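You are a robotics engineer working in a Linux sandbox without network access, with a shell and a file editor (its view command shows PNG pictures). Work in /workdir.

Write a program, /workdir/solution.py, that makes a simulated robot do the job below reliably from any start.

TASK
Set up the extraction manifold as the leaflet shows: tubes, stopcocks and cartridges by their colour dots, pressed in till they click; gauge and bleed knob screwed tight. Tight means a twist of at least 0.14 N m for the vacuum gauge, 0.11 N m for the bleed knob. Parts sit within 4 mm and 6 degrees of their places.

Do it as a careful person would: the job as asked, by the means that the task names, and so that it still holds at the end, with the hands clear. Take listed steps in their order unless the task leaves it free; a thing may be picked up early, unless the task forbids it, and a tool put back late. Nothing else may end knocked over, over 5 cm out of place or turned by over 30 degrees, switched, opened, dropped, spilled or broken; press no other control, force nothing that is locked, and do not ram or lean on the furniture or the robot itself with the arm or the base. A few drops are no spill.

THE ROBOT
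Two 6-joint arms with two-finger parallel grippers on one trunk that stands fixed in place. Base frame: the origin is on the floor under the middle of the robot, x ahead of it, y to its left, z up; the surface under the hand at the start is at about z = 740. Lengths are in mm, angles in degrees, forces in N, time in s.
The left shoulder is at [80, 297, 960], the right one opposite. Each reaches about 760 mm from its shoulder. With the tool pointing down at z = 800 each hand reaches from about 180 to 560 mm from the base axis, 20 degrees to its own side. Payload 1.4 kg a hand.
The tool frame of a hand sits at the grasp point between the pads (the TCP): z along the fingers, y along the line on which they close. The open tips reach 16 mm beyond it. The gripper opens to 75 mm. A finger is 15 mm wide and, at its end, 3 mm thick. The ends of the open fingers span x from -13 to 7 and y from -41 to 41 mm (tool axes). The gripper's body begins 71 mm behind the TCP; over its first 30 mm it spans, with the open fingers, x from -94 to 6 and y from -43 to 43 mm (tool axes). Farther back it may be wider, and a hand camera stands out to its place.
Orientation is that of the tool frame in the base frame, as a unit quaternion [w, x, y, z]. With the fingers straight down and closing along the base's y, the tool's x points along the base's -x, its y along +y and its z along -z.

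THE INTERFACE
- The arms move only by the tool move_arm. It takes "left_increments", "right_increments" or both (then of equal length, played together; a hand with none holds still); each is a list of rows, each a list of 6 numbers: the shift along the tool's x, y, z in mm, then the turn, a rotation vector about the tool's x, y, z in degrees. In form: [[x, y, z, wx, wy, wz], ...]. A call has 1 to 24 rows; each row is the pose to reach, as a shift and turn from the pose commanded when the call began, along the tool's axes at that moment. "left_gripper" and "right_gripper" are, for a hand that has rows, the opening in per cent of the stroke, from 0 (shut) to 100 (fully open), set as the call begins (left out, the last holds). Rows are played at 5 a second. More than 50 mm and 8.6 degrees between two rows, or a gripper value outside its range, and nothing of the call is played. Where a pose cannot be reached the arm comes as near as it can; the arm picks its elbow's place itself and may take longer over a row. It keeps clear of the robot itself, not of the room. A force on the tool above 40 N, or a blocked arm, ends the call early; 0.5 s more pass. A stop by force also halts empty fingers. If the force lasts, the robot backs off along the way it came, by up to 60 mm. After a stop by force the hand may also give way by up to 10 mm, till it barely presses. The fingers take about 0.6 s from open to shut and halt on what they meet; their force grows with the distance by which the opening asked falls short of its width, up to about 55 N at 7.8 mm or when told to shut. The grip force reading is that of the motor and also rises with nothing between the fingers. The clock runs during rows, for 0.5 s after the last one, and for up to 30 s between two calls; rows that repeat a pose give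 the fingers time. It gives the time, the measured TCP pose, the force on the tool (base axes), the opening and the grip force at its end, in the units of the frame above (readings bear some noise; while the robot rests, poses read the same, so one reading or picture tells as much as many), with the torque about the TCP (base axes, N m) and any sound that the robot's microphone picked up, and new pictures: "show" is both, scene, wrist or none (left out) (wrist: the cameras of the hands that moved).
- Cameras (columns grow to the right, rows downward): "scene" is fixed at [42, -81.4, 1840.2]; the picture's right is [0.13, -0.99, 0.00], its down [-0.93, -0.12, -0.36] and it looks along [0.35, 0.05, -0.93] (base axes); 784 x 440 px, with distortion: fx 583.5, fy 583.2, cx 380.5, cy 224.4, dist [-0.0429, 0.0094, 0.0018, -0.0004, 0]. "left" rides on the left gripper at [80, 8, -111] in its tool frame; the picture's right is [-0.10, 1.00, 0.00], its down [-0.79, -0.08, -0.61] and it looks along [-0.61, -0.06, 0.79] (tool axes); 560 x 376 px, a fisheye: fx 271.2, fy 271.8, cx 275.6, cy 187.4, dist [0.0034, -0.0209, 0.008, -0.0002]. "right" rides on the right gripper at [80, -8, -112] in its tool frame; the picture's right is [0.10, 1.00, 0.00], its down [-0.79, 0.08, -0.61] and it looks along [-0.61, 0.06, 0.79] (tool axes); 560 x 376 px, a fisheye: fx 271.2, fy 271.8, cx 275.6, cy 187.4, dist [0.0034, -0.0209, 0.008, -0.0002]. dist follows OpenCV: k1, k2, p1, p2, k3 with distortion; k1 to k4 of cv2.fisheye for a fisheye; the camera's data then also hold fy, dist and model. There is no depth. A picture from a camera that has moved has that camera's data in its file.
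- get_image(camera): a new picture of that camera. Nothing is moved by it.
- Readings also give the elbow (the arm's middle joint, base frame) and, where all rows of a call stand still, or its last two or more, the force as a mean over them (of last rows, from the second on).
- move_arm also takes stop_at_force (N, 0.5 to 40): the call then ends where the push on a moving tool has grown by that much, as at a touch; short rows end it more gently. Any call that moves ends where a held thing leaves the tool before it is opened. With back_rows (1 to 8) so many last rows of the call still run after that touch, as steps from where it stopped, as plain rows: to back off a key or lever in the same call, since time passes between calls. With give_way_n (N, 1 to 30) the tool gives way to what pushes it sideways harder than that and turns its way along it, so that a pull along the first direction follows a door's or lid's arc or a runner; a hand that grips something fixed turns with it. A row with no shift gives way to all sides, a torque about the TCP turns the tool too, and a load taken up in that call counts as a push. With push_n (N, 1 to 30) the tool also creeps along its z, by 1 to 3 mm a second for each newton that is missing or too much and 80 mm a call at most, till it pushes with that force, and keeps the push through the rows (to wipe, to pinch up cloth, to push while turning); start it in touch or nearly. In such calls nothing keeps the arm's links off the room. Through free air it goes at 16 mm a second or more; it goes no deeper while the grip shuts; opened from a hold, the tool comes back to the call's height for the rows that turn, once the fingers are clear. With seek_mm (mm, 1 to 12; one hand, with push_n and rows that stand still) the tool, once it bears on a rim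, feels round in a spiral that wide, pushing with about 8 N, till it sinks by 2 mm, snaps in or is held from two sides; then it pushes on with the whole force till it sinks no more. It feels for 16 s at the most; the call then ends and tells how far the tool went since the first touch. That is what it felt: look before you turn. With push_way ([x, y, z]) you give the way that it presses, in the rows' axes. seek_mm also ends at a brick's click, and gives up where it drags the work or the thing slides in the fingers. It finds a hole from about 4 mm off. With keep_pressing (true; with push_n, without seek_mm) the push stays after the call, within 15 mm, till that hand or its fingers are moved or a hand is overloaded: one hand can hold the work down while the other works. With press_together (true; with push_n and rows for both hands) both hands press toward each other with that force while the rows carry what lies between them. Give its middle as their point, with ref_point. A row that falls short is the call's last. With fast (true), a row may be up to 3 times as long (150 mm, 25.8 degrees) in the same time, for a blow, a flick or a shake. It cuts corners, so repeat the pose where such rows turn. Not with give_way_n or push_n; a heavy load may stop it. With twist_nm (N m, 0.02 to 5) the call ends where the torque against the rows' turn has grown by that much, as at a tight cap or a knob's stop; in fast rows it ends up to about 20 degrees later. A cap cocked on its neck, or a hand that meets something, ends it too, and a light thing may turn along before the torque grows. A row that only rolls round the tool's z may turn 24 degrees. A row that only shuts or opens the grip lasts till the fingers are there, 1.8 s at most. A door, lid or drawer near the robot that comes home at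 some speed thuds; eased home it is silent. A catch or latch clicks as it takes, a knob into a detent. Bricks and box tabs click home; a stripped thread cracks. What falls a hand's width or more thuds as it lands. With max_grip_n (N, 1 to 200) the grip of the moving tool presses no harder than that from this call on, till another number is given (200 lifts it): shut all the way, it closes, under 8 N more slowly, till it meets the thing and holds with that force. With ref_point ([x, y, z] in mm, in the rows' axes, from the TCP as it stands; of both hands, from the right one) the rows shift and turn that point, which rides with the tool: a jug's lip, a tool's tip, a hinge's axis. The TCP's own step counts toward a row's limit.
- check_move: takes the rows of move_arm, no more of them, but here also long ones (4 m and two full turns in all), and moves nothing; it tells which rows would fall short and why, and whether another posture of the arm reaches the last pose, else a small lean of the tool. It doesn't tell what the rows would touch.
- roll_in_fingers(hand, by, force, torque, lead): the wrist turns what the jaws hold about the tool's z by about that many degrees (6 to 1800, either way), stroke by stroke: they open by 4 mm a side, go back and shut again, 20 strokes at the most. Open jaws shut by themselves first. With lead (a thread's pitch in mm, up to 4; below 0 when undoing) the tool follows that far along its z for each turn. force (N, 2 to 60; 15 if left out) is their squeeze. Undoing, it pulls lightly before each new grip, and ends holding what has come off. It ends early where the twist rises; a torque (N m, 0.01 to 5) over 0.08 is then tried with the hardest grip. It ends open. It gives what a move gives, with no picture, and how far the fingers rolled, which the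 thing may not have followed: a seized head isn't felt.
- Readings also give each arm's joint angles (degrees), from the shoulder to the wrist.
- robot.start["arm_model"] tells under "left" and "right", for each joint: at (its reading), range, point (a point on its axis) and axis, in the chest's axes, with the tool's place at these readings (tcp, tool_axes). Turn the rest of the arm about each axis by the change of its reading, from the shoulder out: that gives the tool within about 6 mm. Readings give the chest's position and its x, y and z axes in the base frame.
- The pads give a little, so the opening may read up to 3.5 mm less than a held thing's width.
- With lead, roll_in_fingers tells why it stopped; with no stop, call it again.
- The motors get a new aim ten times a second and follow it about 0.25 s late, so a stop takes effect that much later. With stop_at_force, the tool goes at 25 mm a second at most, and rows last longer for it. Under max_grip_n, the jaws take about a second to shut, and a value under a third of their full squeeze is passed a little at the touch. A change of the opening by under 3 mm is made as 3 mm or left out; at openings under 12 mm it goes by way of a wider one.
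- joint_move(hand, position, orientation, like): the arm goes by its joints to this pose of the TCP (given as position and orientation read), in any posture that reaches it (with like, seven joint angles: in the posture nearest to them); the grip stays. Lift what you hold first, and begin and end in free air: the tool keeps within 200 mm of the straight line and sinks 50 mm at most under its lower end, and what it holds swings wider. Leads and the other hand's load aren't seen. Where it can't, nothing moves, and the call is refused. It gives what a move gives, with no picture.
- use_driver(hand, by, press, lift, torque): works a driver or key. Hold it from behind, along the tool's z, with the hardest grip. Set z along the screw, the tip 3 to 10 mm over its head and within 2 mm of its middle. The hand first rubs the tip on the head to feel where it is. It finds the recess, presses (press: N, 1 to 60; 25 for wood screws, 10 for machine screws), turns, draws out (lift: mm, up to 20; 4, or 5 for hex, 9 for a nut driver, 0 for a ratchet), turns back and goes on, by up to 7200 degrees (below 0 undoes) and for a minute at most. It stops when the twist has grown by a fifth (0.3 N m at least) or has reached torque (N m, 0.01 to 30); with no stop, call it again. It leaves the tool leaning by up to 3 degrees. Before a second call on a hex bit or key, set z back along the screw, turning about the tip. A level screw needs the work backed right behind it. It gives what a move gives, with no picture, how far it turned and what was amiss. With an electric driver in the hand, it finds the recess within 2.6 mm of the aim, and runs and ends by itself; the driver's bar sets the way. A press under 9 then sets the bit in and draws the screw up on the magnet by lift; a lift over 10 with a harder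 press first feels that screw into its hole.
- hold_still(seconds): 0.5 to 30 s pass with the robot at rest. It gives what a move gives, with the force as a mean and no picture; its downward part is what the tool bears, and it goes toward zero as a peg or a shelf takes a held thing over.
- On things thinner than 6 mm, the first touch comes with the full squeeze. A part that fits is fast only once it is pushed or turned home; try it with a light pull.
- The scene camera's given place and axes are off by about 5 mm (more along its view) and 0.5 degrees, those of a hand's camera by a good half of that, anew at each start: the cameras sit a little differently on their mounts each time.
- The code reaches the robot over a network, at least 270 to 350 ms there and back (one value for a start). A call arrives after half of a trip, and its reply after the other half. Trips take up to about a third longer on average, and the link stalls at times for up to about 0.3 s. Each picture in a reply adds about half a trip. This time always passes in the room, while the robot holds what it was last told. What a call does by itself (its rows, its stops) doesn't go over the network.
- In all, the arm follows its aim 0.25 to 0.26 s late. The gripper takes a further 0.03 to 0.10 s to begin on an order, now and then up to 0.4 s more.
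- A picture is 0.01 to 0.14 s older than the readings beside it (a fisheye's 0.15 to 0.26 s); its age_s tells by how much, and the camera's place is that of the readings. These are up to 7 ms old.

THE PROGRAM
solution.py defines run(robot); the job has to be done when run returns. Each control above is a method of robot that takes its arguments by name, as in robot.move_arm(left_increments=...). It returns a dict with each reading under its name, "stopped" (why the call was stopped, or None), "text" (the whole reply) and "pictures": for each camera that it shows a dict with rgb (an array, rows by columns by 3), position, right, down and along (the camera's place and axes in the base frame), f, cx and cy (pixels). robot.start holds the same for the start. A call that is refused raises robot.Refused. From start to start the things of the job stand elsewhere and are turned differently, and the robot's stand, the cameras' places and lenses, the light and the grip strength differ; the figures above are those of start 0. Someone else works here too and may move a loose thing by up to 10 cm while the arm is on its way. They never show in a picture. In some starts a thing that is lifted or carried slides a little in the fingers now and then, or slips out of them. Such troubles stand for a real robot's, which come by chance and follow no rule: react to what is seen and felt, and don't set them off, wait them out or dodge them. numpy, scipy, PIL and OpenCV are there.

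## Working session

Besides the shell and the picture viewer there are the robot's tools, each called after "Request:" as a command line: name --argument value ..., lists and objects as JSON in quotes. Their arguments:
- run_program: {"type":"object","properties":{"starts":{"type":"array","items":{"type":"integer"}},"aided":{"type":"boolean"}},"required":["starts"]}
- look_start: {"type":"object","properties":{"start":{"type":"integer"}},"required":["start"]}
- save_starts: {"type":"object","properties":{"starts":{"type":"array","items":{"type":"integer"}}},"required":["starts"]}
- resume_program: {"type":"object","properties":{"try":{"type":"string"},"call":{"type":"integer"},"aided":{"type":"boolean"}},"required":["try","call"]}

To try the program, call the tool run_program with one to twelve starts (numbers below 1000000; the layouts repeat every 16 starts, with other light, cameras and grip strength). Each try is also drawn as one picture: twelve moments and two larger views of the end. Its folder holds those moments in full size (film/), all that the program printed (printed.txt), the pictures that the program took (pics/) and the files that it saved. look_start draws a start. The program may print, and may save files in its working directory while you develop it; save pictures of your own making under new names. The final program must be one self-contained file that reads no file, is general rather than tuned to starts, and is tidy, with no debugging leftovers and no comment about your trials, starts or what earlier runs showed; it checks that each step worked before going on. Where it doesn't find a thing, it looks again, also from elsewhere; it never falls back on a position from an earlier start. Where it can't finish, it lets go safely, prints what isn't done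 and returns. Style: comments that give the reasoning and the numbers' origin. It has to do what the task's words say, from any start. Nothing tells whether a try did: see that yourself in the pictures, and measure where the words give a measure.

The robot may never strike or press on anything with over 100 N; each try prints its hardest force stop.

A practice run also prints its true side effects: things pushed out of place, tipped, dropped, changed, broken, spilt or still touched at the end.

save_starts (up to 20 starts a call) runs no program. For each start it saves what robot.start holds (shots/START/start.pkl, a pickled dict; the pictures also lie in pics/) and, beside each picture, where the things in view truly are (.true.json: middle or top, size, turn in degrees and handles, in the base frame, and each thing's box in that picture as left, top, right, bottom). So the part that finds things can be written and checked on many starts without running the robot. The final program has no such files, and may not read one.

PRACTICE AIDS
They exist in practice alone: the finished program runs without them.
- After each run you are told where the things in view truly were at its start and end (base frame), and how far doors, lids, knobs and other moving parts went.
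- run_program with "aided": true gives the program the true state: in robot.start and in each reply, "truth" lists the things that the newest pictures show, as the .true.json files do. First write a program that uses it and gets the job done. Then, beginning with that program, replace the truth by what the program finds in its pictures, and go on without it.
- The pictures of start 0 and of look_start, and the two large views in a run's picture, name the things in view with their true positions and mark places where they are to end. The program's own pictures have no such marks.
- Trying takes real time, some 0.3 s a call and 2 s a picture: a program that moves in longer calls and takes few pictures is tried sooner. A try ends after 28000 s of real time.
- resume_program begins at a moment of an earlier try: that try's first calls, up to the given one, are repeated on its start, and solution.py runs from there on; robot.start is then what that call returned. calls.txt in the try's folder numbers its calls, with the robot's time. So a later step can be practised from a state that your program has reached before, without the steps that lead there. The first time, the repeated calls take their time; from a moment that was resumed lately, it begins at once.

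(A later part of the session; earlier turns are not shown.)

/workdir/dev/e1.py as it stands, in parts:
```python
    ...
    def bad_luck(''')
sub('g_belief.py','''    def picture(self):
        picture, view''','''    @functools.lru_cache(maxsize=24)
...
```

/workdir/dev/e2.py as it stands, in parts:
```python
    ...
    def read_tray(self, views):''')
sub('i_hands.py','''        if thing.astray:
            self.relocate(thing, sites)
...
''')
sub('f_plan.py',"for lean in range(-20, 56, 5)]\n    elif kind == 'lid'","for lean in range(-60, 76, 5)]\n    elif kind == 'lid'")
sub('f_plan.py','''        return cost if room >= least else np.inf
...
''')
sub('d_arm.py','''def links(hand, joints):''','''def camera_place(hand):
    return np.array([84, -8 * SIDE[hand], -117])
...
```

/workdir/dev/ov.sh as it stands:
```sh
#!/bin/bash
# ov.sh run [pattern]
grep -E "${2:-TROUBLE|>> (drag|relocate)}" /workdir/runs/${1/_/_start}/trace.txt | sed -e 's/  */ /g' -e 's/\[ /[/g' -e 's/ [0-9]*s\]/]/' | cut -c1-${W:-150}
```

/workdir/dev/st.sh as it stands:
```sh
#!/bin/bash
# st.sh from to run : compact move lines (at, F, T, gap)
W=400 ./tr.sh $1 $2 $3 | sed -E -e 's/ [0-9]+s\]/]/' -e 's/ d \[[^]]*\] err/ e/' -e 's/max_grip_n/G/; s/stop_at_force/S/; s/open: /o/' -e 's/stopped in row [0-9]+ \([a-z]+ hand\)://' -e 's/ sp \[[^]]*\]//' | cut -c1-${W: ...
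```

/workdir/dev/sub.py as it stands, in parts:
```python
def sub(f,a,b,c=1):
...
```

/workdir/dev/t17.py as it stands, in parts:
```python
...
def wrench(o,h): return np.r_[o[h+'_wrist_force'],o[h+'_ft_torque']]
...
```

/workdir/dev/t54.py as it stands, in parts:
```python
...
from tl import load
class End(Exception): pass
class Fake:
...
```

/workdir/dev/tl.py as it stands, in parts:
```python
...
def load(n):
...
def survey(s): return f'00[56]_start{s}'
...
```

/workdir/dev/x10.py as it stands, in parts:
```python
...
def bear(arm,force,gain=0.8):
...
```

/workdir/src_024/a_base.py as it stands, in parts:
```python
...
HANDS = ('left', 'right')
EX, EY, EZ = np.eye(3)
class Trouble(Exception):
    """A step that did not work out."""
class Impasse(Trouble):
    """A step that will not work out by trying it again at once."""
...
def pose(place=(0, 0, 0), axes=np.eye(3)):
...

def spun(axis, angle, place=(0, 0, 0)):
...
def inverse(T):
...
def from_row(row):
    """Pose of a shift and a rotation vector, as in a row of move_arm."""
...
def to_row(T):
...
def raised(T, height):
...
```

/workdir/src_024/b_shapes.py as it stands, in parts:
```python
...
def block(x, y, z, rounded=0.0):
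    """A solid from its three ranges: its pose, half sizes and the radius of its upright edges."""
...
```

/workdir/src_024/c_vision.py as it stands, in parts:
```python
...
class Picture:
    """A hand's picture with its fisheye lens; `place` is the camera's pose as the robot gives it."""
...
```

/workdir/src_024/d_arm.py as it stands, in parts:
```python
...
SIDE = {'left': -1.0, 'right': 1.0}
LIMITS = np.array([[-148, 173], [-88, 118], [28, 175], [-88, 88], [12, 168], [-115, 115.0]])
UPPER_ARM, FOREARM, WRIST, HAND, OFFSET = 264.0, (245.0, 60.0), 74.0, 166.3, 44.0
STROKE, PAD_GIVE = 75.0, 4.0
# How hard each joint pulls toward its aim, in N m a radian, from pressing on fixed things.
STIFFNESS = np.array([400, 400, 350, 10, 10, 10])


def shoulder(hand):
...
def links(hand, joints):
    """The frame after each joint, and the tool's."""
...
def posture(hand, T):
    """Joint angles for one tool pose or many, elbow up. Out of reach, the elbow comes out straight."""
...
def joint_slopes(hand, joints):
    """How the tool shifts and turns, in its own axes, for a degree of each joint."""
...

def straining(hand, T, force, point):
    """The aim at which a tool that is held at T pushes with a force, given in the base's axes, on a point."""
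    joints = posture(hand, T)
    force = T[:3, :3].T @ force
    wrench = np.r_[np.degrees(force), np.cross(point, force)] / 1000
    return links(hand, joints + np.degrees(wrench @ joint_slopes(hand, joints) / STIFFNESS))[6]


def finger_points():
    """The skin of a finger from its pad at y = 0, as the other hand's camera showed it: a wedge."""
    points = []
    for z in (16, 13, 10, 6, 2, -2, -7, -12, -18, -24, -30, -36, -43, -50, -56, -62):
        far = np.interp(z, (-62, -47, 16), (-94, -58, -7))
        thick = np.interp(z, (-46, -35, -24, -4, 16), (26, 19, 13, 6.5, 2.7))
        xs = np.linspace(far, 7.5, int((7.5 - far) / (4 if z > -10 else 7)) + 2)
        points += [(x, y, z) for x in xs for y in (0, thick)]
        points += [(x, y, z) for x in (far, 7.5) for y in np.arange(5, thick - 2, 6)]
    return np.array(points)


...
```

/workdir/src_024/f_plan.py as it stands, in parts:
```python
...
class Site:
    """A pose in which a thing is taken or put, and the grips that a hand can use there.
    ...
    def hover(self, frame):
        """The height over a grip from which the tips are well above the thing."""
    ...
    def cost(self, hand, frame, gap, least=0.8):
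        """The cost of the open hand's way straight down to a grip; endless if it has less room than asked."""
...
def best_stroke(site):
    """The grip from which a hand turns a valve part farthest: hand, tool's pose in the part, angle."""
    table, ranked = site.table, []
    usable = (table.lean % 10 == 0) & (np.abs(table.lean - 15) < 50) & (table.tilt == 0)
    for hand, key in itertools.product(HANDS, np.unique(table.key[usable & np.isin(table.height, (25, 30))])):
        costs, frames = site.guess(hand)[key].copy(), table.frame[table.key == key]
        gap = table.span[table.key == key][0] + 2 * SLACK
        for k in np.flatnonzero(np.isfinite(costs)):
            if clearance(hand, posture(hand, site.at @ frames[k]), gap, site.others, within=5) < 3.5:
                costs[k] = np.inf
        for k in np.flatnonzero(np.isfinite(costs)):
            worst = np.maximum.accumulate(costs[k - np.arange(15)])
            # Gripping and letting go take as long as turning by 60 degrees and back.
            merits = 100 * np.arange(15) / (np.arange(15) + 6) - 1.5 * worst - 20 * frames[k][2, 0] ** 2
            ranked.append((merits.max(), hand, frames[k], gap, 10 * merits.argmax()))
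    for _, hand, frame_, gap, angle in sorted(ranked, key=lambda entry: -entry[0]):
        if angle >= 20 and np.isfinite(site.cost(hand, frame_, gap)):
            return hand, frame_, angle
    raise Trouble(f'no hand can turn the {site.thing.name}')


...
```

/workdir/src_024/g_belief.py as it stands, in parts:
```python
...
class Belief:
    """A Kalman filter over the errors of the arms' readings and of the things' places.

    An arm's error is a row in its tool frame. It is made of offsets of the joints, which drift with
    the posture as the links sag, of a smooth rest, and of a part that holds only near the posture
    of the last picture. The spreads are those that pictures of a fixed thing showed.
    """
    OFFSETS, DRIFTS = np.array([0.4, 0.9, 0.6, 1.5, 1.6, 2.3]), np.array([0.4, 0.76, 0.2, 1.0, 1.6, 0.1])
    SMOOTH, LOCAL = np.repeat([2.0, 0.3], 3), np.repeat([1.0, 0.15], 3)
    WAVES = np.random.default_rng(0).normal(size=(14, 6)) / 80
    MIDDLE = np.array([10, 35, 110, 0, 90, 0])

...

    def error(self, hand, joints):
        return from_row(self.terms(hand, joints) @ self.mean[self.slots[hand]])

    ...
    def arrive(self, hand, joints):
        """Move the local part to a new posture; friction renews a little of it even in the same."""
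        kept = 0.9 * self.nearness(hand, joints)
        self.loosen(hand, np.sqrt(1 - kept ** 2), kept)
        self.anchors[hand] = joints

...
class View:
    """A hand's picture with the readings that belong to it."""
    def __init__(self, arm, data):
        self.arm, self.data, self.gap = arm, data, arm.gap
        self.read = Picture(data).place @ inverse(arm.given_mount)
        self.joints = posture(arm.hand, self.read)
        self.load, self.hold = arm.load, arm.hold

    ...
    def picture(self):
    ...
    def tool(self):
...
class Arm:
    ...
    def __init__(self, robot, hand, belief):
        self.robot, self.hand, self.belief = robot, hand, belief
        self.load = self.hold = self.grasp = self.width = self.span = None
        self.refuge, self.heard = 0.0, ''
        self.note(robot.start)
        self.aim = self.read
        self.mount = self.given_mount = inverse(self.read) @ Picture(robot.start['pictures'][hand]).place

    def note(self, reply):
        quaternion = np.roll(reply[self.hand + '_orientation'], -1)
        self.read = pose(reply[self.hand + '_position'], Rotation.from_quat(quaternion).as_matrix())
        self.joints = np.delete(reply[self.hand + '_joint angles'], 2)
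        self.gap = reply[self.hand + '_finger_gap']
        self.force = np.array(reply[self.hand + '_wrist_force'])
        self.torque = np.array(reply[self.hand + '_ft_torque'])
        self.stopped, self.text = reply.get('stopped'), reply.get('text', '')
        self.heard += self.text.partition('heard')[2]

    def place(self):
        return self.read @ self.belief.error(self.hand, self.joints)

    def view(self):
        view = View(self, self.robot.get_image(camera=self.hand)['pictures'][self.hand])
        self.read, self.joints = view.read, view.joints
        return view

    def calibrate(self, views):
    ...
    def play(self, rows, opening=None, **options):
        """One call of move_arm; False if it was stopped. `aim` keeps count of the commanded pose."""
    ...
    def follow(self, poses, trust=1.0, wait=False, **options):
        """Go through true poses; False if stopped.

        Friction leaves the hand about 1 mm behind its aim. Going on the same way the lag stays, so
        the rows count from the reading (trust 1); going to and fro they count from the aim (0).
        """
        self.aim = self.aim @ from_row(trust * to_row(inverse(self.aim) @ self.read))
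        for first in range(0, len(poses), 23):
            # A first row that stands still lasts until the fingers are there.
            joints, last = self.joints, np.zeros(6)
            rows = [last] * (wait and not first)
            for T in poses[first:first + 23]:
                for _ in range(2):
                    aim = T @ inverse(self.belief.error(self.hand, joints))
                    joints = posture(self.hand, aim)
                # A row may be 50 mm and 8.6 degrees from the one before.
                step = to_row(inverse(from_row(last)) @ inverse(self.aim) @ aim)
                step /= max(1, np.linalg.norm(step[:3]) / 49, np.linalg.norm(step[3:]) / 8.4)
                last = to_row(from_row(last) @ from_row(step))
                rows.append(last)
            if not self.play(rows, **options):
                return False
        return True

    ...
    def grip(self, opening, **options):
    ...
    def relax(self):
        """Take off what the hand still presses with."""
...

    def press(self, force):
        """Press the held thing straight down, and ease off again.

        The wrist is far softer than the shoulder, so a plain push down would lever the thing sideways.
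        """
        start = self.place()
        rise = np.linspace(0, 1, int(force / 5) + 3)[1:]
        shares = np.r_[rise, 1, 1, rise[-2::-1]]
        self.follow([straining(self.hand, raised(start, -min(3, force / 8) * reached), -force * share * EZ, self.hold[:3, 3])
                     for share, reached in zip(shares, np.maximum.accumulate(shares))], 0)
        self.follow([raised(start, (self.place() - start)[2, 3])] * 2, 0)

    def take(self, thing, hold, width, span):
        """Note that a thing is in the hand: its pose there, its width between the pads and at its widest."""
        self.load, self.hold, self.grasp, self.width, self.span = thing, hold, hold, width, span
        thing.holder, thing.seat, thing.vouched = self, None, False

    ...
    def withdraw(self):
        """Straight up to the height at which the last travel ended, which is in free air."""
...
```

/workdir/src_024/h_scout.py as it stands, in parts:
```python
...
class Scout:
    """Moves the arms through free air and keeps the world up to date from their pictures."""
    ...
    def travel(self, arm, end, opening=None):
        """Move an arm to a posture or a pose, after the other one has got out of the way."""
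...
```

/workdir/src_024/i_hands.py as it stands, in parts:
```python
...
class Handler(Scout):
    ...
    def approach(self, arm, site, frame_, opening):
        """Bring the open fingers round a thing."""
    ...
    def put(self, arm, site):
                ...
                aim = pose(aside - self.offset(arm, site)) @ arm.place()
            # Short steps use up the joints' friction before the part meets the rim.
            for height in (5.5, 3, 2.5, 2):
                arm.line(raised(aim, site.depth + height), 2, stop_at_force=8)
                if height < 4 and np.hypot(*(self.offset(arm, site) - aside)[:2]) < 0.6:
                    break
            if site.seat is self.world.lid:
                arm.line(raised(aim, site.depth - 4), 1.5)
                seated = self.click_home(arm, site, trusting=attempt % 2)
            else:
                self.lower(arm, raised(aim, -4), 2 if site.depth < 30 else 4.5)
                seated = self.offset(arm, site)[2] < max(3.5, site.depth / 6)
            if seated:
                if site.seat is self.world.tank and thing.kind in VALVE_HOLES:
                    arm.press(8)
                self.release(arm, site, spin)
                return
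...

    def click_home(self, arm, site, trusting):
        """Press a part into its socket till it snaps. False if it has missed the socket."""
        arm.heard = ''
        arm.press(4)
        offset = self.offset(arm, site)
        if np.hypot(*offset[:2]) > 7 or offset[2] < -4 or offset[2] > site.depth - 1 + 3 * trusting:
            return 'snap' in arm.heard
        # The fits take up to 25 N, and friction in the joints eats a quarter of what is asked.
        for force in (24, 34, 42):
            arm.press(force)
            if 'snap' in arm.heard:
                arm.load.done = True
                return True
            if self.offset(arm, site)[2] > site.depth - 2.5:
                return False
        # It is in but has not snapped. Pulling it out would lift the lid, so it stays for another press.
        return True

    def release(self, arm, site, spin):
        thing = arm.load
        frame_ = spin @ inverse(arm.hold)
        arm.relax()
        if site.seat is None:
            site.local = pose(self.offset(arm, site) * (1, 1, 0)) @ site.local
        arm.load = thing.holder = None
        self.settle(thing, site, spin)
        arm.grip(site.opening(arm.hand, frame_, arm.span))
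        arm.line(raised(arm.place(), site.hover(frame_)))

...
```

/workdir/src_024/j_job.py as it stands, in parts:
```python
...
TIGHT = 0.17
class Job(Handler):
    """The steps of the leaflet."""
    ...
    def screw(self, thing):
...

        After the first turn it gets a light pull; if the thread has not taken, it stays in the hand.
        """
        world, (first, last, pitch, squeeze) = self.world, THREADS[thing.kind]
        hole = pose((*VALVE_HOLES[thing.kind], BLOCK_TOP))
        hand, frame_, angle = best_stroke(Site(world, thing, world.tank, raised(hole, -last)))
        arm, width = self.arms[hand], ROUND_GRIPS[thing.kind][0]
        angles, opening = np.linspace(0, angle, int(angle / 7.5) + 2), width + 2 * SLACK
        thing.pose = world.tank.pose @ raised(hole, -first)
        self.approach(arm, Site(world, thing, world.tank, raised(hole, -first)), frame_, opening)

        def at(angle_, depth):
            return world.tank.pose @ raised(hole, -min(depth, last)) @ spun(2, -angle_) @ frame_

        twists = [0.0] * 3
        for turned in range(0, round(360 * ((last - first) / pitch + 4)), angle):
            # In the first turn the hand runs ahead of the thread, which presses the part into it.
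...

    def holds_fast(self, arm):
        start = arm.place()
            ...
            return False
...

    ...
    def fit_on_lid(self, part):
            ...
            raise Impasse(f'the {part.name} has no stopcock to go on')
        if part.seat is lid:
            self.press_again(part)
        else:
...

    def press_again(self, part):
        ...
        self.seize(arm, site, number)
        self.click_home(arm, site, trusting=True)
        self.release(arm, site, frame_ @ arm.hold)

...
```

```bash
cd /workdir/dev; ls ../runs | tail -3; W=170 ./ov.sh 025_38 'PRESS' | sed -e 's/rot.*\]//' | head -64
```

```text
024_start46
024_start5
025_start38
[222] PRESS 0 dq [0.06 -0.06 0.64 -0.48 -0.07 -0.05] tau [0. 1.65 1.48 0.44 0.01 -0.03] off [1.11 -0.35 6.6 ] F [0.6 0.2 4.1]  
[223] PRESS 4 dq [-0.04 -0.1 0.66 -0.64 -0.07 0.07] tau [0.37 1.13 0.26 -0.39 -0.17 0.07] off [1.12 0.31 6.5 ] F [-2.3 -1.5 2.8]  
[224] PRESS 6 dq [0.02 -0.11 0.98 1.34 0.69 -0.06] tau [-0.68 2.42 2.03 0.56 0.29 -0.1 ] off [0.95 -1.2 5.53] F [-0.1 1.6 5.8]  
[225] PRESS 8 dq [0.21 0.11 0.76 1.98 -0.04 0.18] tau [0.25 2.67 2.18 0.57 -0.1 0.05] off [0.49 -0.29 4.9 ] F [0.2 -0.6 6.4]  
[226] PRESS 10 dq [0.22 0.31 0.69 2.95 0.55 -0.09] tau [-0.22 4. 3.31 0.87 0.1 -0.04] off [0.4 -1.07 4.01] F [0.2 0.6 9.7]  
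[227] PRESS 12 dq [0.3 0.39 0.81 3.39 0.51 -0.04] tau [-0.51 3.19 2.48 0.58 0.21 -0.04] off [0.09 -0.98 3.71] F [-0.7 1. 7.6]  
[228] PRESS 14 dq [0.38 0.3 1.36 4.55 0.17 0.3 ] tau [-0.11 5.13 3.97 0.93 0.07 -0.03] off [-1.08 -0.72 1.64] F [-0.7 0.1 12.2]  
[229] PRESS 16 dq [0.26 0.61 1.19 5.73 0.14 0.26] tau [0.1 5.75 4.69 1.22 -0.01 0.02] off [-2.48 -0.56 0.65] F [0.3 -0.2 13.8]  
[230] PRESS 18 dq [0.19 0.71 0.95 6.88 0.51 -0.09] tau [-0.38 5.71 5.09 1.63 0.17 -0.03] off [-3.01 -0.68 -2.04] F [1.7 1.3 13.6]  : snap
[231] PRESS 20 dq [0.24 0.86 1.03 7.27 0.38 0.14] tau [-0.05 7.11 5.94 1.65 0.1 -0.07] off [-3.1 -0.26 -3.64] F [0.8 0.4 17. ]  : snap
[232] PRESS 22 dq [0.35 0.96 1.32 7.62 0.53 0.2 ] tau [0.3 7.56 6.2 1.7 -0.03 -0.03] off [-3.4 -0.95 -4.32] F [0.6 -0.5 17.9]  : snap
[233] PRESS 24 dq [0.08 1.09 1.44 8.14 0.94 0.06] tau [0.17 8.87 7.07 1.76 0.06 -0.04] off [-5.47 -0.93 -6.47] F [0. -0.4 21.2]  : snap
[234] PRESS 26 dq [-0.06 1.33 1.44 9.12 0.89 -0.15] tau [-0.18 9.83 8.25 2.29 0.2 -0.09] off [-5.89 -1.12 -7.36] F [1.4 0.8 23.6]  : snap
[235] PRESS 28 dq [-0.06 1.52 1.2 9.49 0.42 0.01] tau [0.38 9.33 8.05 2.37 -0.03 -0.01] off [-6.11 -1.03 -9.07] F [2.5 -0.3 22.4]  : snap
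[236] PRESS 28 dq [-0.04 1.52 1.23 9.46 0.83 -0.19] tau [0.26 10.13 7.79 1.7 0.04 -0.01] off [-6.1 -2.21 -11.54] F [-0.9 -0.9 24.5]  : snap
[237] PRESS 20 dq [0.05 1.11 1.68 8.71 0.98 -0.23] tau [-0.22 9.18 7.3 1.8 0.19 -0.1 ] off [-5.51 -2.8 -10.22] F [-0.2 0.5 22. ]  : snap
[238] PRESS 12 dq [0.46 1.27 1.09 7.1 0.83 0.05] tau [-0.02 8.48 6.67 1.57 0.12 -0.03] off [-3.94 -3.14 -6.1 ] F [-0.5 -0.1 20.4]  : snap
[239] PRESS 6 dq [0.26 0.48 1.18 4.54 0.52 0.01] tau [0.37 5.68 4.2 0.85 -0.09 0.02] off [-1.33 -0.46 -2.95] F [-1.2 -1.2 13.5]  : snap
[240] PRESS 2 dq [0.37 0.18 0.74 3.19 0.95 -0.04] tau [-0.35 3.11 3.3 1.41 0.19 -0.09] off [0.26 -1.38 -0.78] F [2.8 1.6 7.2]  : snap
[241] PRESS 0 dq [0.13 -0.21 0.38 0.18 0.18 0.32] tau [0.2 0.15 -0.45 -0.46 -0.07 0.01] off [1.09 1.45 -0.21] F [-2.1 -1. 0.3]  : snap
[242] PRESS 0 dq [0.25 -0.19 0.57 0.94 0.53 0.13] tau [-0.04 0.21 0.67 0.52 0.02 -0.01] off [0.56 0.48 0.4 ] F [1.9 0.6 0.4]  : snap
[265] PRESS 0 dq [0.16 -0.11 0.82 -0.6 0.62 0.34] tau [0. 1.44 1.1 0.46 0.05 -0.02] off [0.5 -0.46 7.19] F [0.6 -0.6 2.6]  
[266] PRESS 4 dq [0.23 -0.02 0.78 0.05 0.74 0.42] tau [-0.53 2.57 1.71 0.6 0.18 -0.04] off [0.83 -0.45 6.61] F [-0.7 -0.5 4.4]  
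[267] PRESS 6 dq [-0.01 0.01 0.85 0.99 0.1 0.63] tau [0.26 0.67 -0.1 -0.42 -0.02 -0. ] off [-1.35 -2.42 5.48] F [-1.8 2.6 1.1]  
[268] PRESS 8 dq [-0.02 0.63 0.66 5.21 0.42 0.41] tau [0.06 6.08 4.21 1.64 0.07 -0.05] off [-2.12 -1.1 3.02] F [0.3 -0.3 10.2]  
[269] PRESS 10 dq [-0.03 0.63 0.66 5.21 0.58 0.64] tau [0. 5.87 4.1 1.63 0.11 -0.01] off [-2.12 -1.09 3.02] F [0.4 -0.4 9.8]  
[270] PRESS 12 dq [0.07 0.62 0.88 5.82 0.73 0.57] tau [0.33 4.47 2.82 0.97 -0.02 0.08] off [-1.94 -0.43 1.64] F [-0.5 1.4 7.3]  
[271] PRESS 14 dq [-0.12 1.16 0.62 9.02 1.14 0.09] tau [-0.1 7.76 4.92 1.66 0.19 -0.06] off [-3.44 0.57 -1.75] F [-1.5 1.4 12.9]  
[272] PRESS 16 dq [-0.15 1.49 0.5 11.29 0.81 0.32] tau [-0.31 10.03 6.98 2.77 0.24 -0.07] off [-3.84 1.07 -2.64] F [0.1 -0.9 16.7]  
[273] PRESS 18 dq [0.06 1.57 0.52 11.63 0.69 0.55] tau [0.29 9.75 6.55 2.46 0.12 0.02] off [-3.19 1.89 -3.01] F [0. 0.8 16.2]  
[274] PRESS 20 dq [-0.01 1.15 1.79 12.09 0.82 0.43] tau [0.06 11.23 7.93 3.24 0.16 -0.02] off [-4.07 3.42 -6.33] F [1.1 -1.1 18.6]  
[275] PRESS 22 dq [0.1 1.66 1.16 13.25 1.21 0.55] tau [-0.4 11.37 8.05 3.29 0.32 -0.05] off [-3.6 4.06 -7. ] F [0.7 -1.7 18.9]  
[276] PRESS 24 dq [-0.02 1.75 1.13 14.66 0.95 0.62] tau [-0.59 10.88 7.52 3.01 0.33 -0.01] off [-5.6 2.66 -10.9 ] F [-0.3 -1. 17.9]  : snap
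[277] PRESS 20 dq [0.06 1.52 1.91 14.36 0.34 0.58] tau [0.38 12.29 7.93 2.78 0.09 0.02] off [-5.47 2.87 -11.41] F [-1.1 2.1 20.4]  : snap
[278] PRESS 12 dq [0.07 1.22 1.54 12.6 0.57 0.52] tau [-0.02 9.9 6.86 2.78 0.15 0.01] off [-3.83 1.84 -7.44] F [0.3 -0.4 16.2]  : snap
[279] PRESS 6 dq [-0.03 0.37 1.78 7.87 0.32 0.72] tau [0.27 6.62 4.92 2.21 -0.01 -0.01] off [-4.05 0.3 -4.5 ] F [1.7 -1.4 10.8]  : snap
[280] PRESS 2 dq [0.2 0.16 0.86 4.13 0.48 0.71] tau [-0.15 1.51 1.27 0.72 0.08 -0.02] off [-1.22 1.12 -1.27] F [0.5 -0.9 2.2]  : snap
[281] PRESS 0 dq [0.26 0.25 0.3 2.85 0.26 0.7 ] tau [0.03 1.39 1.15 0.6 0.01 -0. ] off [-1.31 0.83 -0.24] F [0.7 -0.7 2.2]  : snap
[282] PRESS 0 dq [0.32 -0.3 1.06 0.73 0.39 0.82] tau [-0.55 -0.68 -0.51 -0.16 0.12 0.01] off [-0.96 0.88 0.13] F [-1. -0.2 -1.4]  : snap
[302] PRESS 0 dq [0.06 -0.37 1.34 -0.61 0.03 0.02] tau [-0.91 1.48 1.28 0.64 0.25 -0.05] off [2.14 -1.32 7.9 ] F [0.1 -2.2 2.7]  
[303] PRESS 4 dq [0.24 0.14 0.28 0.57 -0.16 0.48] tau [0.36 1.36 0.48 -0.17 -0.14 -0. ] off [1.5 -4.1 7.69] F [-1.3 2. 2.4]  
[304] PRESS 6 dq [0.27 0.34 0.52 2.86 0.37 0.5 ] tau [0.38 1.56 0.91 0.26 -0.11 -0.01] off [1.96 -2.7 6.8 ] F [-0.3 1.1 2.5]  
[305] PRESS 8 dq [0.22 0.67 0.67 5.08 0.66 0.39] tau [-0.13 5.12 3.64 1.44 0.03 -0.03] off [2.38 -1.98 5.82] F [0.4 -0.8 8.8]  
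[306] PRESS 10 dq [0.16 0.6 0.97 4.88 0.69 0.4 ] tau [-0.12 4.93 3.14 1.01 0.07 -0.04] off [1.15 -2.65 5.22] F [-1. 0.7 8.4]  
[307] PRESS 12 dq [0.18 1.07 0.53 6.91 0.36 0.22] tau [-0.16 5.15 3.25 1.01 0.07 -0.04] off [0.28 -1.89 3.85] F [-1.2 0.8 8.8]  
[308] PRESS 14 dq [0.07 1.13 1.18 8.79 0.32 0.56] tau [0.07 8.54 5.44 1.74 0. 0.02] off [-1.72 -2.39 2.07] F [-1.3 1.5 14.6]  
[309] PRESS 16 dq [0.13 1.15 1.46 9.86 0.38 0.4 ] tau [-0.34 7.7 5.14 1.83 0.1 -0.01] off [-1.44 -1.38 1.86] F [-0.8 0. 13.1]  
[310] PRESS 18 dq [0.16 1.23 1.94 11.19 0.11 0.48] tau [0.05 10.42 7.2 2.71 0. 0.03] off [-2.31 -0.68 -0.1 ] F [0.6 -0.5 17.9]  
[311] PRESS 20 dq [0.16 1.3 1.91 11.41 0.3 0.48] tau [0.59 10.61 7. 2.4 -0.11 0.04] off [-2.87 0.03 -1.68] F [0. 1.4 18.2]  
[312] PRESS 22 dq [0.13 1.83 1.38 13.53 0.77 0.17] tau [-0.31 13.03 8.95 3.29 0.11 -0.03] off [-2.59 1. -2.65] F [0.1 -0.9 22.5]  
[313] PRESS 24 dq [0.22 1.41 2.25 13.14 0.62 0.43] tau [0.36 12.64 8.44 2.94 -0.04 0.02] off [-2.47 0.88 -3.87] F [0.1 0.8 21.8]  
[314] PRESS 26 dq [0.25 2.05 1.39 15.51 0.85 0.22] tau [-0.57 14.08 9.88 3.81 0.18 -0.04] off [-2.13 2.23 -5.72] F [0.6 -2. 24.2]  
[315] PRESS 28 dq [0.13 2.25 0.99 16.16 0.39 0.46] tau [0.17 13.33 9.28 3.52 0. 0.04] off [-4.23 1.02 -8.93] F [1.2 -0.7 22.9]  
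[316] PRESS 28 dq [0.26 2.04 2. 16.34 0.6 0.27] tau [-0.17 14.55 9.67 3.36 0.07 -0.03] off [-3.21 2.43 -10.59] F [-0.8 0.3 25. ]  
[317] PRESS 20 dq [0.15 2.01 1.36 15.32 0.43 0.4 ] tau [-0.17 12.61 8.57 3.13 0.06 0.02] off [-3.78 1.22 -9.22] F [-0.1 -0.3 21.6]  
[318] PRESS 12 dq [0.23 1.98 0.9 12.16 0.24 0.36] tau [0.18 12.41 8.06 2.62 -0. 0.01] off [-1.93 0.56 -2.27] F [-1.1 1.5 21.5]  
[319] PRESS 6 dq [0.24 0.82 1.29 7.64 0.34 0.28] tau [-0.01 6.67 4.44 1.57 0.01 -0.02] off [-0.1 -1.13 2.97] F [-0.4 0.3 11.4]  
[320] PRESS 2 dq [0.29 -0.13 1.85 4.25 0.24 0.4 ] tau [0.43 3.04 1.89 0.61 -0.09 0.02] off [1.82 -1.95 5.63] F [-0.3 1.3 5. ]  
[321] PRESS 0 dq [0.18 -0.39 1.61 2.84 0.41 0.15] tau [-0.04 1.22 0.59 0.08 0.01 0. ] off [1.94 -1.99 6.63] F [-1.1 1. 1.9]  
[322] PRESS 0 dq [0.18 0.14 0.38 3.43 0.54 0.21] tau [0.28 1.3 0.78 0.24 -0.06 -0.02] off [0.99 -1.95 7.45] F [-0.2 0.8 2.1]  
[331] PRESS 0 dq [0.05 0.01 0.52 0.35 -0.23 -0.13] tau [-0.05 1.88 1.31 0.46 0.01 0.01] off [3.44 -1.78 8.53] F [0.2 -0.3 3.4]  
[332] PRESS 4 dq [0.05 0.31 0.01 1.1 -0.22 -0.12] tau [0.02 1.64 1.18 0.46 0. -0.02] off [3.48 -1.64 8.34] F [0.3 -0.3 2.9]  
[333] PRESS 6 dq [-0.06 0.28 0.52 1.74 -0.18 -0. ] tau [-0.75 1.12 0.23 -0.3 0.26 -0.1 ] off [2.63 -2.02 7.32] F [-2.9 1.1 1.9]  
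[334] PRESS 8 dq [0.02 0.9 0.34 5.48 -0.9 0.26] tau [0.31 5.55 4.14 1.76 -0.09 0.08] off [1.11 -2.53 6.5 ] F [1.8 -1. 9.6]  
```

```bash
cd /workdir/dev; cat > p1.py <<'EOF'
from sub import sub
s=open('/workdir/src/g_belief.py').read()
a=s.index('    An arm\'s error is a row'); b=s.index('    def error(self')
s=s[:a]+'''    An arm's error is a row in its tool frame, and the sum of many small causes. The mean and the
    spread of each are those that pictures of fixed things showed.
    """
    CAUSES = np.array(
        # A part that holds only near the posture of the last picture.
        [(0, 0.6)] * 3 + [(0, 0.08)] * 3
        # Offsets of the joints.
        + [(0, 0.8), (0, 0.4), (0, 0.4), (0, 2.3), (0, 1.6), (0, 2.0)]
        # The hand's weight bends the shoulder and two joints of the wrist, and takes up the play of these two.
        + [(0.14, 0.06), (0.35, 0.2), (0.35, 0.4), (0.13, 0.1), (0.13, 0.1)]
        # The shoulder sits a little off and leans back, and each link sits a little off on the one before.
        + [(0, 4), (0, 4), (-2.2, 4), (0, 0.2), (-0.97, 0.45), (0, 0.1)] + ([(0, 0.7)] * 3 + [(0, 0.11)] * 3) * 7)
    MASS_CENTRE = np.array([-OFFSET, 0, -130])

    def __init__(self, world):
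        self.world = world
        self.anchors = dict.fromkeys(HANDS, np.zeros(6))
        sizes = [len(self.CAUSES)] * 2 + [6] * len(world.things)
        ends = np.cumsum(sizes)
        self.slots = {key: np.arange(end - size, end) for key, size, end in zip([*HANDS, *world.things], sizes, ends)}
        self.mean, self.covariance = np.zeros(ends[-1]), np.eye(ends[-1])
        for hand in HANDS:
            self.mean[self.slots[hand]] = np.divide(*self.CAUSES.T)

    def nearness(self, hand, joints):
        return np.exp(-0.5 * (np.linalg.norm(joints - self.anchors[hand]) / 30) ** 2)

    def terms(self, hand, joints):
        """What each cause, at the size of its spread, does to the tool at these joints."""
        frames, slopes = links(hand, joints), joint_slopes(hand, joints)
        down = -frames[6][2, :3]
        weight = np.r_[np.degrees(down), np.cross(self.MASS_CENTRE, down)] @ slopes / 100
        columns = [np.eye(6) * self.nearness(hand, joints), slopes, (slopes * weight)[:, [1, 3, 4]],
                   (slopes * np.tanh(10 * weight))[:, 3:5]]
        for T in inverse(frames[6]) @ np.array([pose(shoulder(hand))] + frames):
            axes = T[:3, :3]
            columns.append(np.block([[axes, np.radians(np.cross(T[:3, 3], axes.T)).T], [0 * axes, axes]]))
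        return np.hstack(columns) * self.CAUSES[:, 1]

'''+s[b:]
a=s.index('    def press(self, force):'); b=s.index('    def take(self')
s=s[:a]+'''    def bear(self, force):
        """One step toward pushing the held thing straight down with a force; False if it was stopped.

        The wrist is far softer than the shoulder, so a plain move down would lever the thing sideways.
        Instead each joint makes up most of what its torque lacks for an upright force at the thing's foot.
        """
        back, joints = self.read[:3, :3].T, posture(self.hand, self.aim)
        wanted = force * back @ EZ
        lack = np.r_[back @ self.force - wanted, 1000 * back @ self.torque - np.cross(self.hold[:3, 3], wanted)]
        joints = np.clip(joints + 0.8 * stretch(self.hand, self.joints, lack), *LIMITS.T)
        return self.play([within_a_row(to_row(inverse(self.aim) @ links(self.hand, joints)[6]))] * 2)

    def press(self, most):
        """Press the held thing down, harder by steps and one more after it has snapped, and ease off. True if it has."""
        start, self.heard = self.place() @ self.hold, ''
        for force in range(8, most + 1, 3):
            snapped, stopped = 'snap' in self.heard, not self.bear(force)
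            # The links bend, so the readings sink by up to 0.6 mm a newton; more means that it has slid off.
            gone = (self.place() @ self.hold - start)[:3, 3]
            if snapped or stopped or np.hypot(*gone[:2]) > 5 + 0.3 * force or gone[2] < -9 - 0.6 * force:
                break
        for _ in range(6):
            if self.force[2] > 3:
                self.bear(max(self.force[2] - 14, -2))
        return 'snap' in self.heard

'''+s[b:]
open('/workdir/src/g_belief.py','w').write(s)
f='g_belief.py'
sub(f,'kept = 0.9 * self.nearness','kept = 0.8 * self.nearness')
sub(f,'''        self.read = Picture(data).place @ inverse(arm.given_mount)
        self.joints = posture(arm.hand, self.read)
''','''        arm.sense(Picture(data).place @ inverse(arm.given_mount))
        self.read, self.joints = arm.trailing(arm.lag) @ arm.read, arm.joints
''')
sub(f,'''        self.refuge, self.heard = 0.0, ''
''','''        self.refuge, self.heard, self.joints, self.lag = 0.0, '', np.zeros(6), 0.0
''')
sub(f,'''    def note(self, reply):
        quaternion = np.roll(reply[self.hand + '_orientation'], -1)
        self.read = pose(reply[self.hand + '_position'], Rotation.from_quat(quaternion).as_matrix())
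        self.joints = np.delete(reply[self.hand + '_joint angles'], 2)
''','''    def sense(self, read):
        """Take in a reading of the pose. No weight loads the first joint, so the arm trails its motor by its play."""
        joints = posture(self.hand, read)
        self.read, self.joints, self.lag = read, joints, np.clip(self.lag + joints[0] - self.joints[0], -PLAY, PLAY)

    def trailing(self, lag):
        return spun(2, -SIDE[self.hand] * lag, shoulder(self.hand)) @ pose(-shoulder(self.hand))

    def note(self, reply):
        quaternion = np.roll(reply[self.hand + '_orientation'], -1)
        self.sense(pose(reply[self.hand + '_position'], Rotation.from_quat(quaternion).as_matrix()))
''')
sub(f,'''        return self.read @ self.belief.error(self.hand, self.joints)

    def view(self):
        view = View(self, self.robot.get_image(camera=self.hand)['pictures'][self.hand])
        self.read, self.joints = view.read, view.joints
        return view
''','''        return self.trailing(self.lag) @ self.read @ self.belief.error(self.hand, self.joints)

    def view(self):
        return View(self, self.robot.get_image(camera=self.hand)['pictures'][self.hand])
''')
sub(f,'''            joints, last = self.joints, np.zeros(6)
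            rows = [last] * (wait and not first)
            for T in poses[first:first + 23]:
                for _ in range(2):
                    aim = T @ inverse(self.belief.error(self.hand, joints))
                    joints = posture(self.hand, aim)
                # A row may be 50 mm and 8.6 degrees from the one before.
                step = to_row(inverse(from_row(last)) @ inverse(self.aim) @ aim)
                step /= max(1, np.linalg.norm(step[:3]) / 49, np.linalg.norm(step[3:]) / 8.4)
                last = to_row(from_row(last) @ from_row(step))
                rows.append(last)
''','''            joints, lag, last = self.joints - self.lag * np.eye(6)[0], self.lag, np.zeros(6)
            rows = [last] * (wait and not first)
            for T in poses[first:first + 23]:
                swing = joints[0]
                for _ in range(2):
                    aim = T @ inverse(self.belief.error(self.hand, joints))
                    joints = posture(self.hand, aim)
                # To swing the arm at all, its motor first has to cross the play.
                lag = np.clip(lag + 4 * (joints[0] - swing), -PLAY, PLAY)
                step = to_row(inverse(self.aim @ from_row(last)) @ self.trailing(-lag) @ aim)
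                last = to_row(from_row(last) @ from_row(within_a_row(step)))
                rows.append(last)
''')
f='d_arm.py'
sub(f,'STIFFNESS = np.array([400, 400, 350, 10, 10, 10])\n','''STIFFNESS = np.array([400, 400, 350, 15, 10, 10])
# The play of the first joint to either side, from pictures taken after moves in both directions.
PLAY = 0.13
''')
s=open('/workdir/src/d_arm.py').read(); a=s.index('def straining'); b=s.index('def finger_points')
s=s[:a]+'''def stretch(hand, joints, wrench):
    """How far beyond its angle each joint has to aim for a force and a torque (N mm) in the tool's axes."""
    return np.degrees(np.r_[np.degrees(wrench[:3]), wrench[3:]] @ joint_slopes(hand, joints) / 1000 / STIFFNESS)


def straining(hand, T, force, point):
    """The aim at which a tool that is held at T pushes with a force, given in the base's axes, on a point."""
    joints, force = posture(hand, T), T[:3, :3].T @ force
    return links(hand, joints + stretch(hand, joints, np.r_[force, np.cross(point, force)]))[6]


def within_a_row(step):
    """A row may be 50 mm and 8.6 degrees from the one before."""
    return step / max(1, np.linalg.norm(step[:3]) / 49, np.linalg.norm(step[3:]) / 8.4)


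'''+s[b:]
open('/workdir/src/d_arm.py','w').write(s)
s=open('/workdir/src/i_hands.py').read(); a=s.index('    def click_home'); b=s.index('    def release')
s=s[:a]+'''    def click_home(self, arm, site, hard):
        """Press a part into its socket till it snaps. False if it has missed the socket."""
        # The fits take up to 25 N, and friction in the joints eats some 6 N of what is asked.
        arm.load.done = arm.press(41 if hard else 32)
        offset = self.offset(arm, site)
        # One that is in but has not snapped stays for another press: pulling it out would lift the lid.
        return arm.load.done or np.hypot(*offset[:2]) < 4 and -4 < offset[2] < site.depth - 2.5

'''+s[b:]
open('/workdir/src/i_hands.py','w').write(s)
sub('i_hands.py','trusting=attempt % 2','hard=attempt % 2'); sub('j_job.py','trusting=True','hard=True')
EOF
python p1.py; cat lib.py | head -20; cat t10.py | head -40
```

```text
import glob
for f in sorted(glob.glob('/workdir/src/*.py')): exec(compile(open(f).read(),f,'exec'))
import tl, pickle
from tl import load, pics, montage, survey, truth0, rundir
def tcp(r,hand): return pose(r[hand+'_position'],Rotation.from_quat(np.roll(r[hand+'_orientation'],-1)).as_matrix())
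def drawfit(fit,sc=2,im=None):
    p=fit.picture
    if im is None:
        im=p.rgb.copy(); im[p.hidden>0]=im[p.hidden>0]*.6+np.array([60,0,0])
        im=cv2.resize(im,None,fx=sc,fy=sc,interpolation=cv2.INTER_CUBIC)
    for k,it in enumerate(fit.items,1):
        e=fit.visible(k)
        for u in p.project(apply(fit.view(k),e[:,POINT])): cv2.circle(im,tuple(np.round(((u+.5)*sc-.5)*4).astype(int)),4,(255,0,255),-1,cv2.LINE_AA,2)
    return im
from t6 import *
def full(s):
    w=layout(s); L=pickle.load(open(f'full{s}.pkl','rb'))
    for t in w.things:
        if L[t.name] is not None: t.pose=L[t.name]
    if s==15: w.leaflet.pose=w.tank.pose@pose((-30,180,0)); w.stand.pose=w.tank.pose@pose((130,-190,0)); w.knob.pose=pose((220,-236,740)); w.gauge.pose=pose((230,-100,740))
    if s==6: w.gauge.pose=spun(2,180,(227,-392,740))@RESTS['gauge'][1]
    if s in(8,12): w.knob.pose=w.knob.pose@RESTS['knob'][2]
    if s==7: w.parts['cartridge'][0].pose=pose((400,380,740))@RESTS['cartridge'][0]
    return w
def desc(way,a,b):
    if way is None: return '--'
    c,h,g1,g2=way; T1=a.at@g1.frame; T2=b.at@g2.frame
    return f'{h[0]}{c:.0f}{list(g1.key)}az{heading(-T1[:,0]+T1[:,2]*0):.0f}/{heading(-T2[:,0]):.0f} r{a.room(h,g1):.1f}/{b.room(h,g2):.1f}'.replace(' ','',len(g1.key)-1)
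if __name__=='__main__':
  for s in map(int,sys.argv[1:]):
    w=full(s); T=w.tank.pose; t0=time.time(); out=[]
    def go(t,at,l1,l2,s1=5,s2=2.5):
        a=Site(w,t,t.pose,l1,s1); b=Site(w,t,at,l2,s2); way=transfer(a,b,enough=3)
        if way: out.append(t.name[:3]+':'+way[1][0]+str(way[2].key[0 if t.kind not in('rack','lid') else 1]))
        else:
            f=lambda S:''.join(h[0] for h in HANDS if any(S.best(h,k) for k in S.reachable(h)))
            out.append(t.name[:3]+':X('+f(a)+'>'+f(b)+')')
        t.seat=None; t.pose=at
    for t in (w.gauge,w.knob): go(t,T@pose((*VALVE_HOLES[t.kind],BLOCK_TOP-9)),30,25,8)
    go(w.rack,T@pose((0,0,7)),30,125); out.append('|')
    by=lambda k:sorted(w.parts[k],key=lambda t:-PORTS[t.colour])
    for t in by('tube'): go(t,w.rack.pose@pose((PORTS[t.colour],0,4)),35,60,4,2)
    out.append('|'); go(w.lid,T@pose((0,0,102)),30,35); out.append('|')
    for t in by('stopcock'): go(t,w.lid.pose@pose((PORTS[t.colour],0,34)),25,25)
    go(w.plug,w.lid.pose@pose((90,0,34)),25,25); out.append('|')
    for t in by('cartridge'): go(t,w.lid.pose@pose((PORTS[t.colour],0,61)),35,30,3,2)
    print(s,' '.join(out),round(time.time()-t0),flush=True)
```

```bash
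cd /workdir/dev; cat > t64.py <<'EOF'
# replay the survey of a run with a source folder; print innovations and errors against truth
import sys,glob,pickle,json
for f in sorted(glob.glob(f'/workdir/{sys.argv[1]}/*.py')): exec(compile(open(f).read(),f,'exec'))
from tl import load
np.set_printoptions(precision=1,suppress=True,linewidth=200)
src=open('t54.py').read(); exec(src[src.index('class End'):src.index('_vi=')])
_m=Scout.match
def match(self,view,focus=()):
    b=view.tool(); r=_m(self,view,focus)
    if r[1]: D.append((np.linalg.norm((view.tool()-b)[:3,3]),len(r[1]),sum(r[0].items[n-1]['count'] for n in r[1].values())))
    return r
Scout.match=match
for name in sys.argv[2:]:
    R=Fake('024_start'+name); D=[]; job=Job(R); ok='ok'
    try: job.survey()
    except End: ok='cut'
    D=np.array(D); print(name,ok,R.n,len(D),'innov',np.percentile(D[:,0],(50,90,100)),'last20',np.percentile(D[-20:,0],(50,90,100)),'seen',D[:,1:].sum(0),'tank',job.world.tank.pose[:3,3],flush=True)
EOF
export OMP_NUM_THREADS=1; (python t64.py src_024 3 5 34 42 > o1.txt 2>&1 &); python t64.py src 3 5 34 42; sleep 5; cat o1.txt
```

```text
3 ok 66 46 innov [ 0.5  2.5 12.2] last20 [0.4 1.8 6.1] seen [  122. 15329.] tank [ 516.6 -113.9  741. ]
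5 ok 58 45 innov [0.5 3.3 7.7] last20 [0.4 0.9 2.4] seen [  127. 14869.] tank [403.5 -90.6 740.7]
34 ok 65 50 innov [ 0.5  1.4 11.1] last20 [0.4 1.1 1.4] seen [  140. 15472.] tank [ 481.3 -103.2  740.6]
42 cut 54 43 innov [0.5 1.8 8. ] last20 [0.4 0.7 0.8] seen [  137. 15489.] tank [545.3 -40.4 740.7]
3 ok 66 47 innov [0.7 3.  5.6] last20 [0.6 3.7 4.3] seen [  124. 15835.] tank [ 518.7 -108.6  740.9]
5 ok 58 45 innov [0.7 2.2 9.2] last20 [0.6 1.5 3. ] seen [  128. 15035.] tank [405.7 -89.1 740.7]
34 ok 65 49 innov [0.9 2.2 7.3] last20 [0.9 2.1 3.5] seen [  137. 14711.] tank [ 478.5 -107.6  740.5]
42 ok 59 47 innov [0.8 4.1 6.2] last20 [0.7 1.9 3.8] seen [  158. 17509.] tank [548.6 -47.8 740.8]
```

```bash
cd /workdir/dev; cat > p2.py <<'EOF'
from sub import sub
s=open('/workdir/src/j_job.py').read(); a=s.index("        thing.pose = world.tank.pose @ raised(hole, -first)"); b=s.index('    def holds_fast')
s=s[:a]+'''        site = Site(world, thing, world.tank, raised(hole, -thing.depth))
        thing.pose = site.at

        def at(angle_, depth):
            return world.tank.pose @ raised(hole, -min(depth, last)) @ spun(2, -angle_) @ frame_

        # The arm's error changes along the stroke, so its far end gets a picture too.
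        self.travel(arm, at(angle, thing.depth - site.hover(frame_)), opening)
        self.match(arm.view())
        self.approach(arm, site, frame_, opening)
        twists, length = [0.0] * 3, round(360 * (last - first) / pitch)
        for turned in range(round(360 * (thing.depth - first) / pitch), length + 4 * 360, angle):
            # In the first turn the hand runs ahead of the thread, which presses the part into it.
            depth, lead = first + pitch * turned / 360, pitch / 360 + (turned < 360) / angle
            arm.follow([at(a, depth + lead * a) for a in angles[1:]], 0.5, True, opening=0, max_grip_n=squeeze)
            twists.append(arm.torque[2])
            if abs(arm.gap - width) > PAD_GIVE:
                arm.relax()
                arm.grip(opening)
                world.mishaps.append(arm.place())
                thing.astray = turned < 360
                raise Trouble(f'the fingers slipped off the {thing.name}')
            if turned < 360 <= turned + angle and not self.holds_fast(arm):
                arm.take(thing, inverse(frame_), width, width)
                arm.withdraw()
                return
            arm.follow([at(a, depth + pitch * angle / 360) for a in angles[-2::-1]], 0, True, opening=opening)
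            limit = np.clip(np.median(twists), 0, 0.08) + TIGHT
            thing.done = min(twists[-3:]) > limit
            if turned >= 360:
                thing.depth = last if thing.done else min(depth, last)
                thing.pose = world.tank.pose @ raised(hole, -thing.depth)
            if thing.done:
                arm.withdraw()
                return
            # Past the thread's length, a weak twist means that the fingers slip too soon.
            if turned > length and twists[-1] <= limit:
                squeeze = min(1.1 * squeeze, 45)
        raise Impasse(f'the {thing.name} does not get tight')

'''+s[b:]
open('/workdir/src/j_job.py','w').write(s)
sub('f_plan.py',"np.isfinite(site.cost(hand, frame_, gap)):\n            return hand, frame_, angle","np.isfinite([site.cost(hand, spun(2, -a) @ frame_, gap) for a in (0, angle)]).all():\n            return hand, frame_, angle")
sub('j_job.py',"if part.seat is lid:","if part.seat is lid and not part.astray:")
EOF
python p2.py; for r in 34 42 33 36; do echo == $r; ./ov.sh 024_$r 'screw|TROUBLE' | head -8; done; grep -n "G:" /dev/null; W=120 ./st.sh 60 260 024_42 | grep -E "G: 2[46]|screw" | sed -E 's/ e \[[^]]*\] [0-9.]+//' | awk 'NR%2==0' | tail -32
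```

```text
== 34
[88] CHECKPOINT screw gauge
[88] >> screw gauge
[137] TROUBLE the knob was not seen where it had been
[139] TROUBLE the right arm falls short
[161] CHECKPOINT screw knob
[161] >> screw knob
[206] TROUBLE the knob is no longer in its hole
[212] CHECKPOINT screw knob
== 42
[78] CHECKPOINT screw gauge
[78] >> screw gauge
[134] CHECKPOINT screw knob
[134] >> screw knob
[183] TROUBLE the knob is no longer in its hole
[190] CHECKPOINT screw knob
[190] >> screw knob
[200] TROUBLE the knob is no longer in its hole
== 33
[136] CHECKPOINT screw gauge
[136] >> screw gauge
[221] CHECKPOINT screw knob
[221] >> screw knob
== 36
[85] CHECKPOINT screw gauge
[85] >> screw gauge
[145] CHECKPOINT screw knob
[145] >> screw knob
[78] >> screw gauge
[86] l 15 at [455.2 -4.1 803.8] F [-2.5 2.9 5.3] T [-1 5 4] gap 40.9 {G: 24, o0.0}
[90] l 15 at [455.1 -3.8 801.6] F [-1. 2. 0.3] T [-10 10 6] gap 40.9 {G: 24, o0.0}
[96] l 15 at [455. -3.1 803.7] F [-1.1 1.1 2.1] T [-1 12 8] gap 40.9 {G: 24, o0.0}
[100] l 15 at [455.1 -4.4 801.9] F [-1.1 1.8 0.] T [-21 10 3] gap 41.3 {G: 24, o0.0}
[104] l 15 at [455.5 -3.7 801.1] F [-0.6 1.3 0.6] T [1 1 5] gap 40.9 {G: 24, o0.0}
[108] l 15 at [456.3 -2.9 800.4] F [-1.5 -0.2 0.2] T [9 -4 35] gap 41.3 {G: 24, o0.0}
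[134] CHECKPOINT screw knob
[144] r 19 at [439.3 -66.9 801.5] F [-5.3 -0.1 2.8] T [32 -13 4] gap 24.8 {G: 26, o0.0}
[148] r 19 at [440.2 -67.7 800.6] F [-2.5 0.3 0.8] T [12 -1 3] gap 25.2 {G: 26, o0.0}
[154] r 19 at [440.1 -67.9 800.3] F [-4. -1.7 1.8] T [14 -9 2] gap 24.8 {G: 26, o0.0}
[158] r 19 at [440. -68.4 799.6] F [-5.1 -2.5 0.3] T [11 -23 -1] gap 25.2 {G: 26, o0.0}
[162] r 19 at [439.7 -67.7 798.] F [-3.8 -2.7 -0.8] T [19 -14 4] gap 24.8 {G: 26, o0.0}
[166] r 19 at [440.1 -68.1 797.9] F [-4.8 -1.3 -0.1] T [20 -18 2] gap 24.8 {G: 26, o0.0}
[170] r 19 at [439.1 -66.8 796.6] F [-6.1 -1.4 0.6] T [26 -21 3] gap 25.2 {G: 26, o0.0}
[174] r 19 at [439.8 -67.3 795.7] F [-6.5 -1.4 -1.] T [51 -37 4] gap 25.2 {G: 26, o0.0}
[178] r 19 at [441.5 -70. 795.2] F [-4.2 -2.8 0.9] T [34 -12 33] gap 25.2 {G: 26, o0.0}
[190] CHECKPOINT screw knob
[199] r 19 at [452.4 -73. 806.7] F [1.6 -0.1 1.7] T [-1 -6 -1] gap 0.0 {G: 26, o0.0}  the held thi
[207] >> screw knob
```

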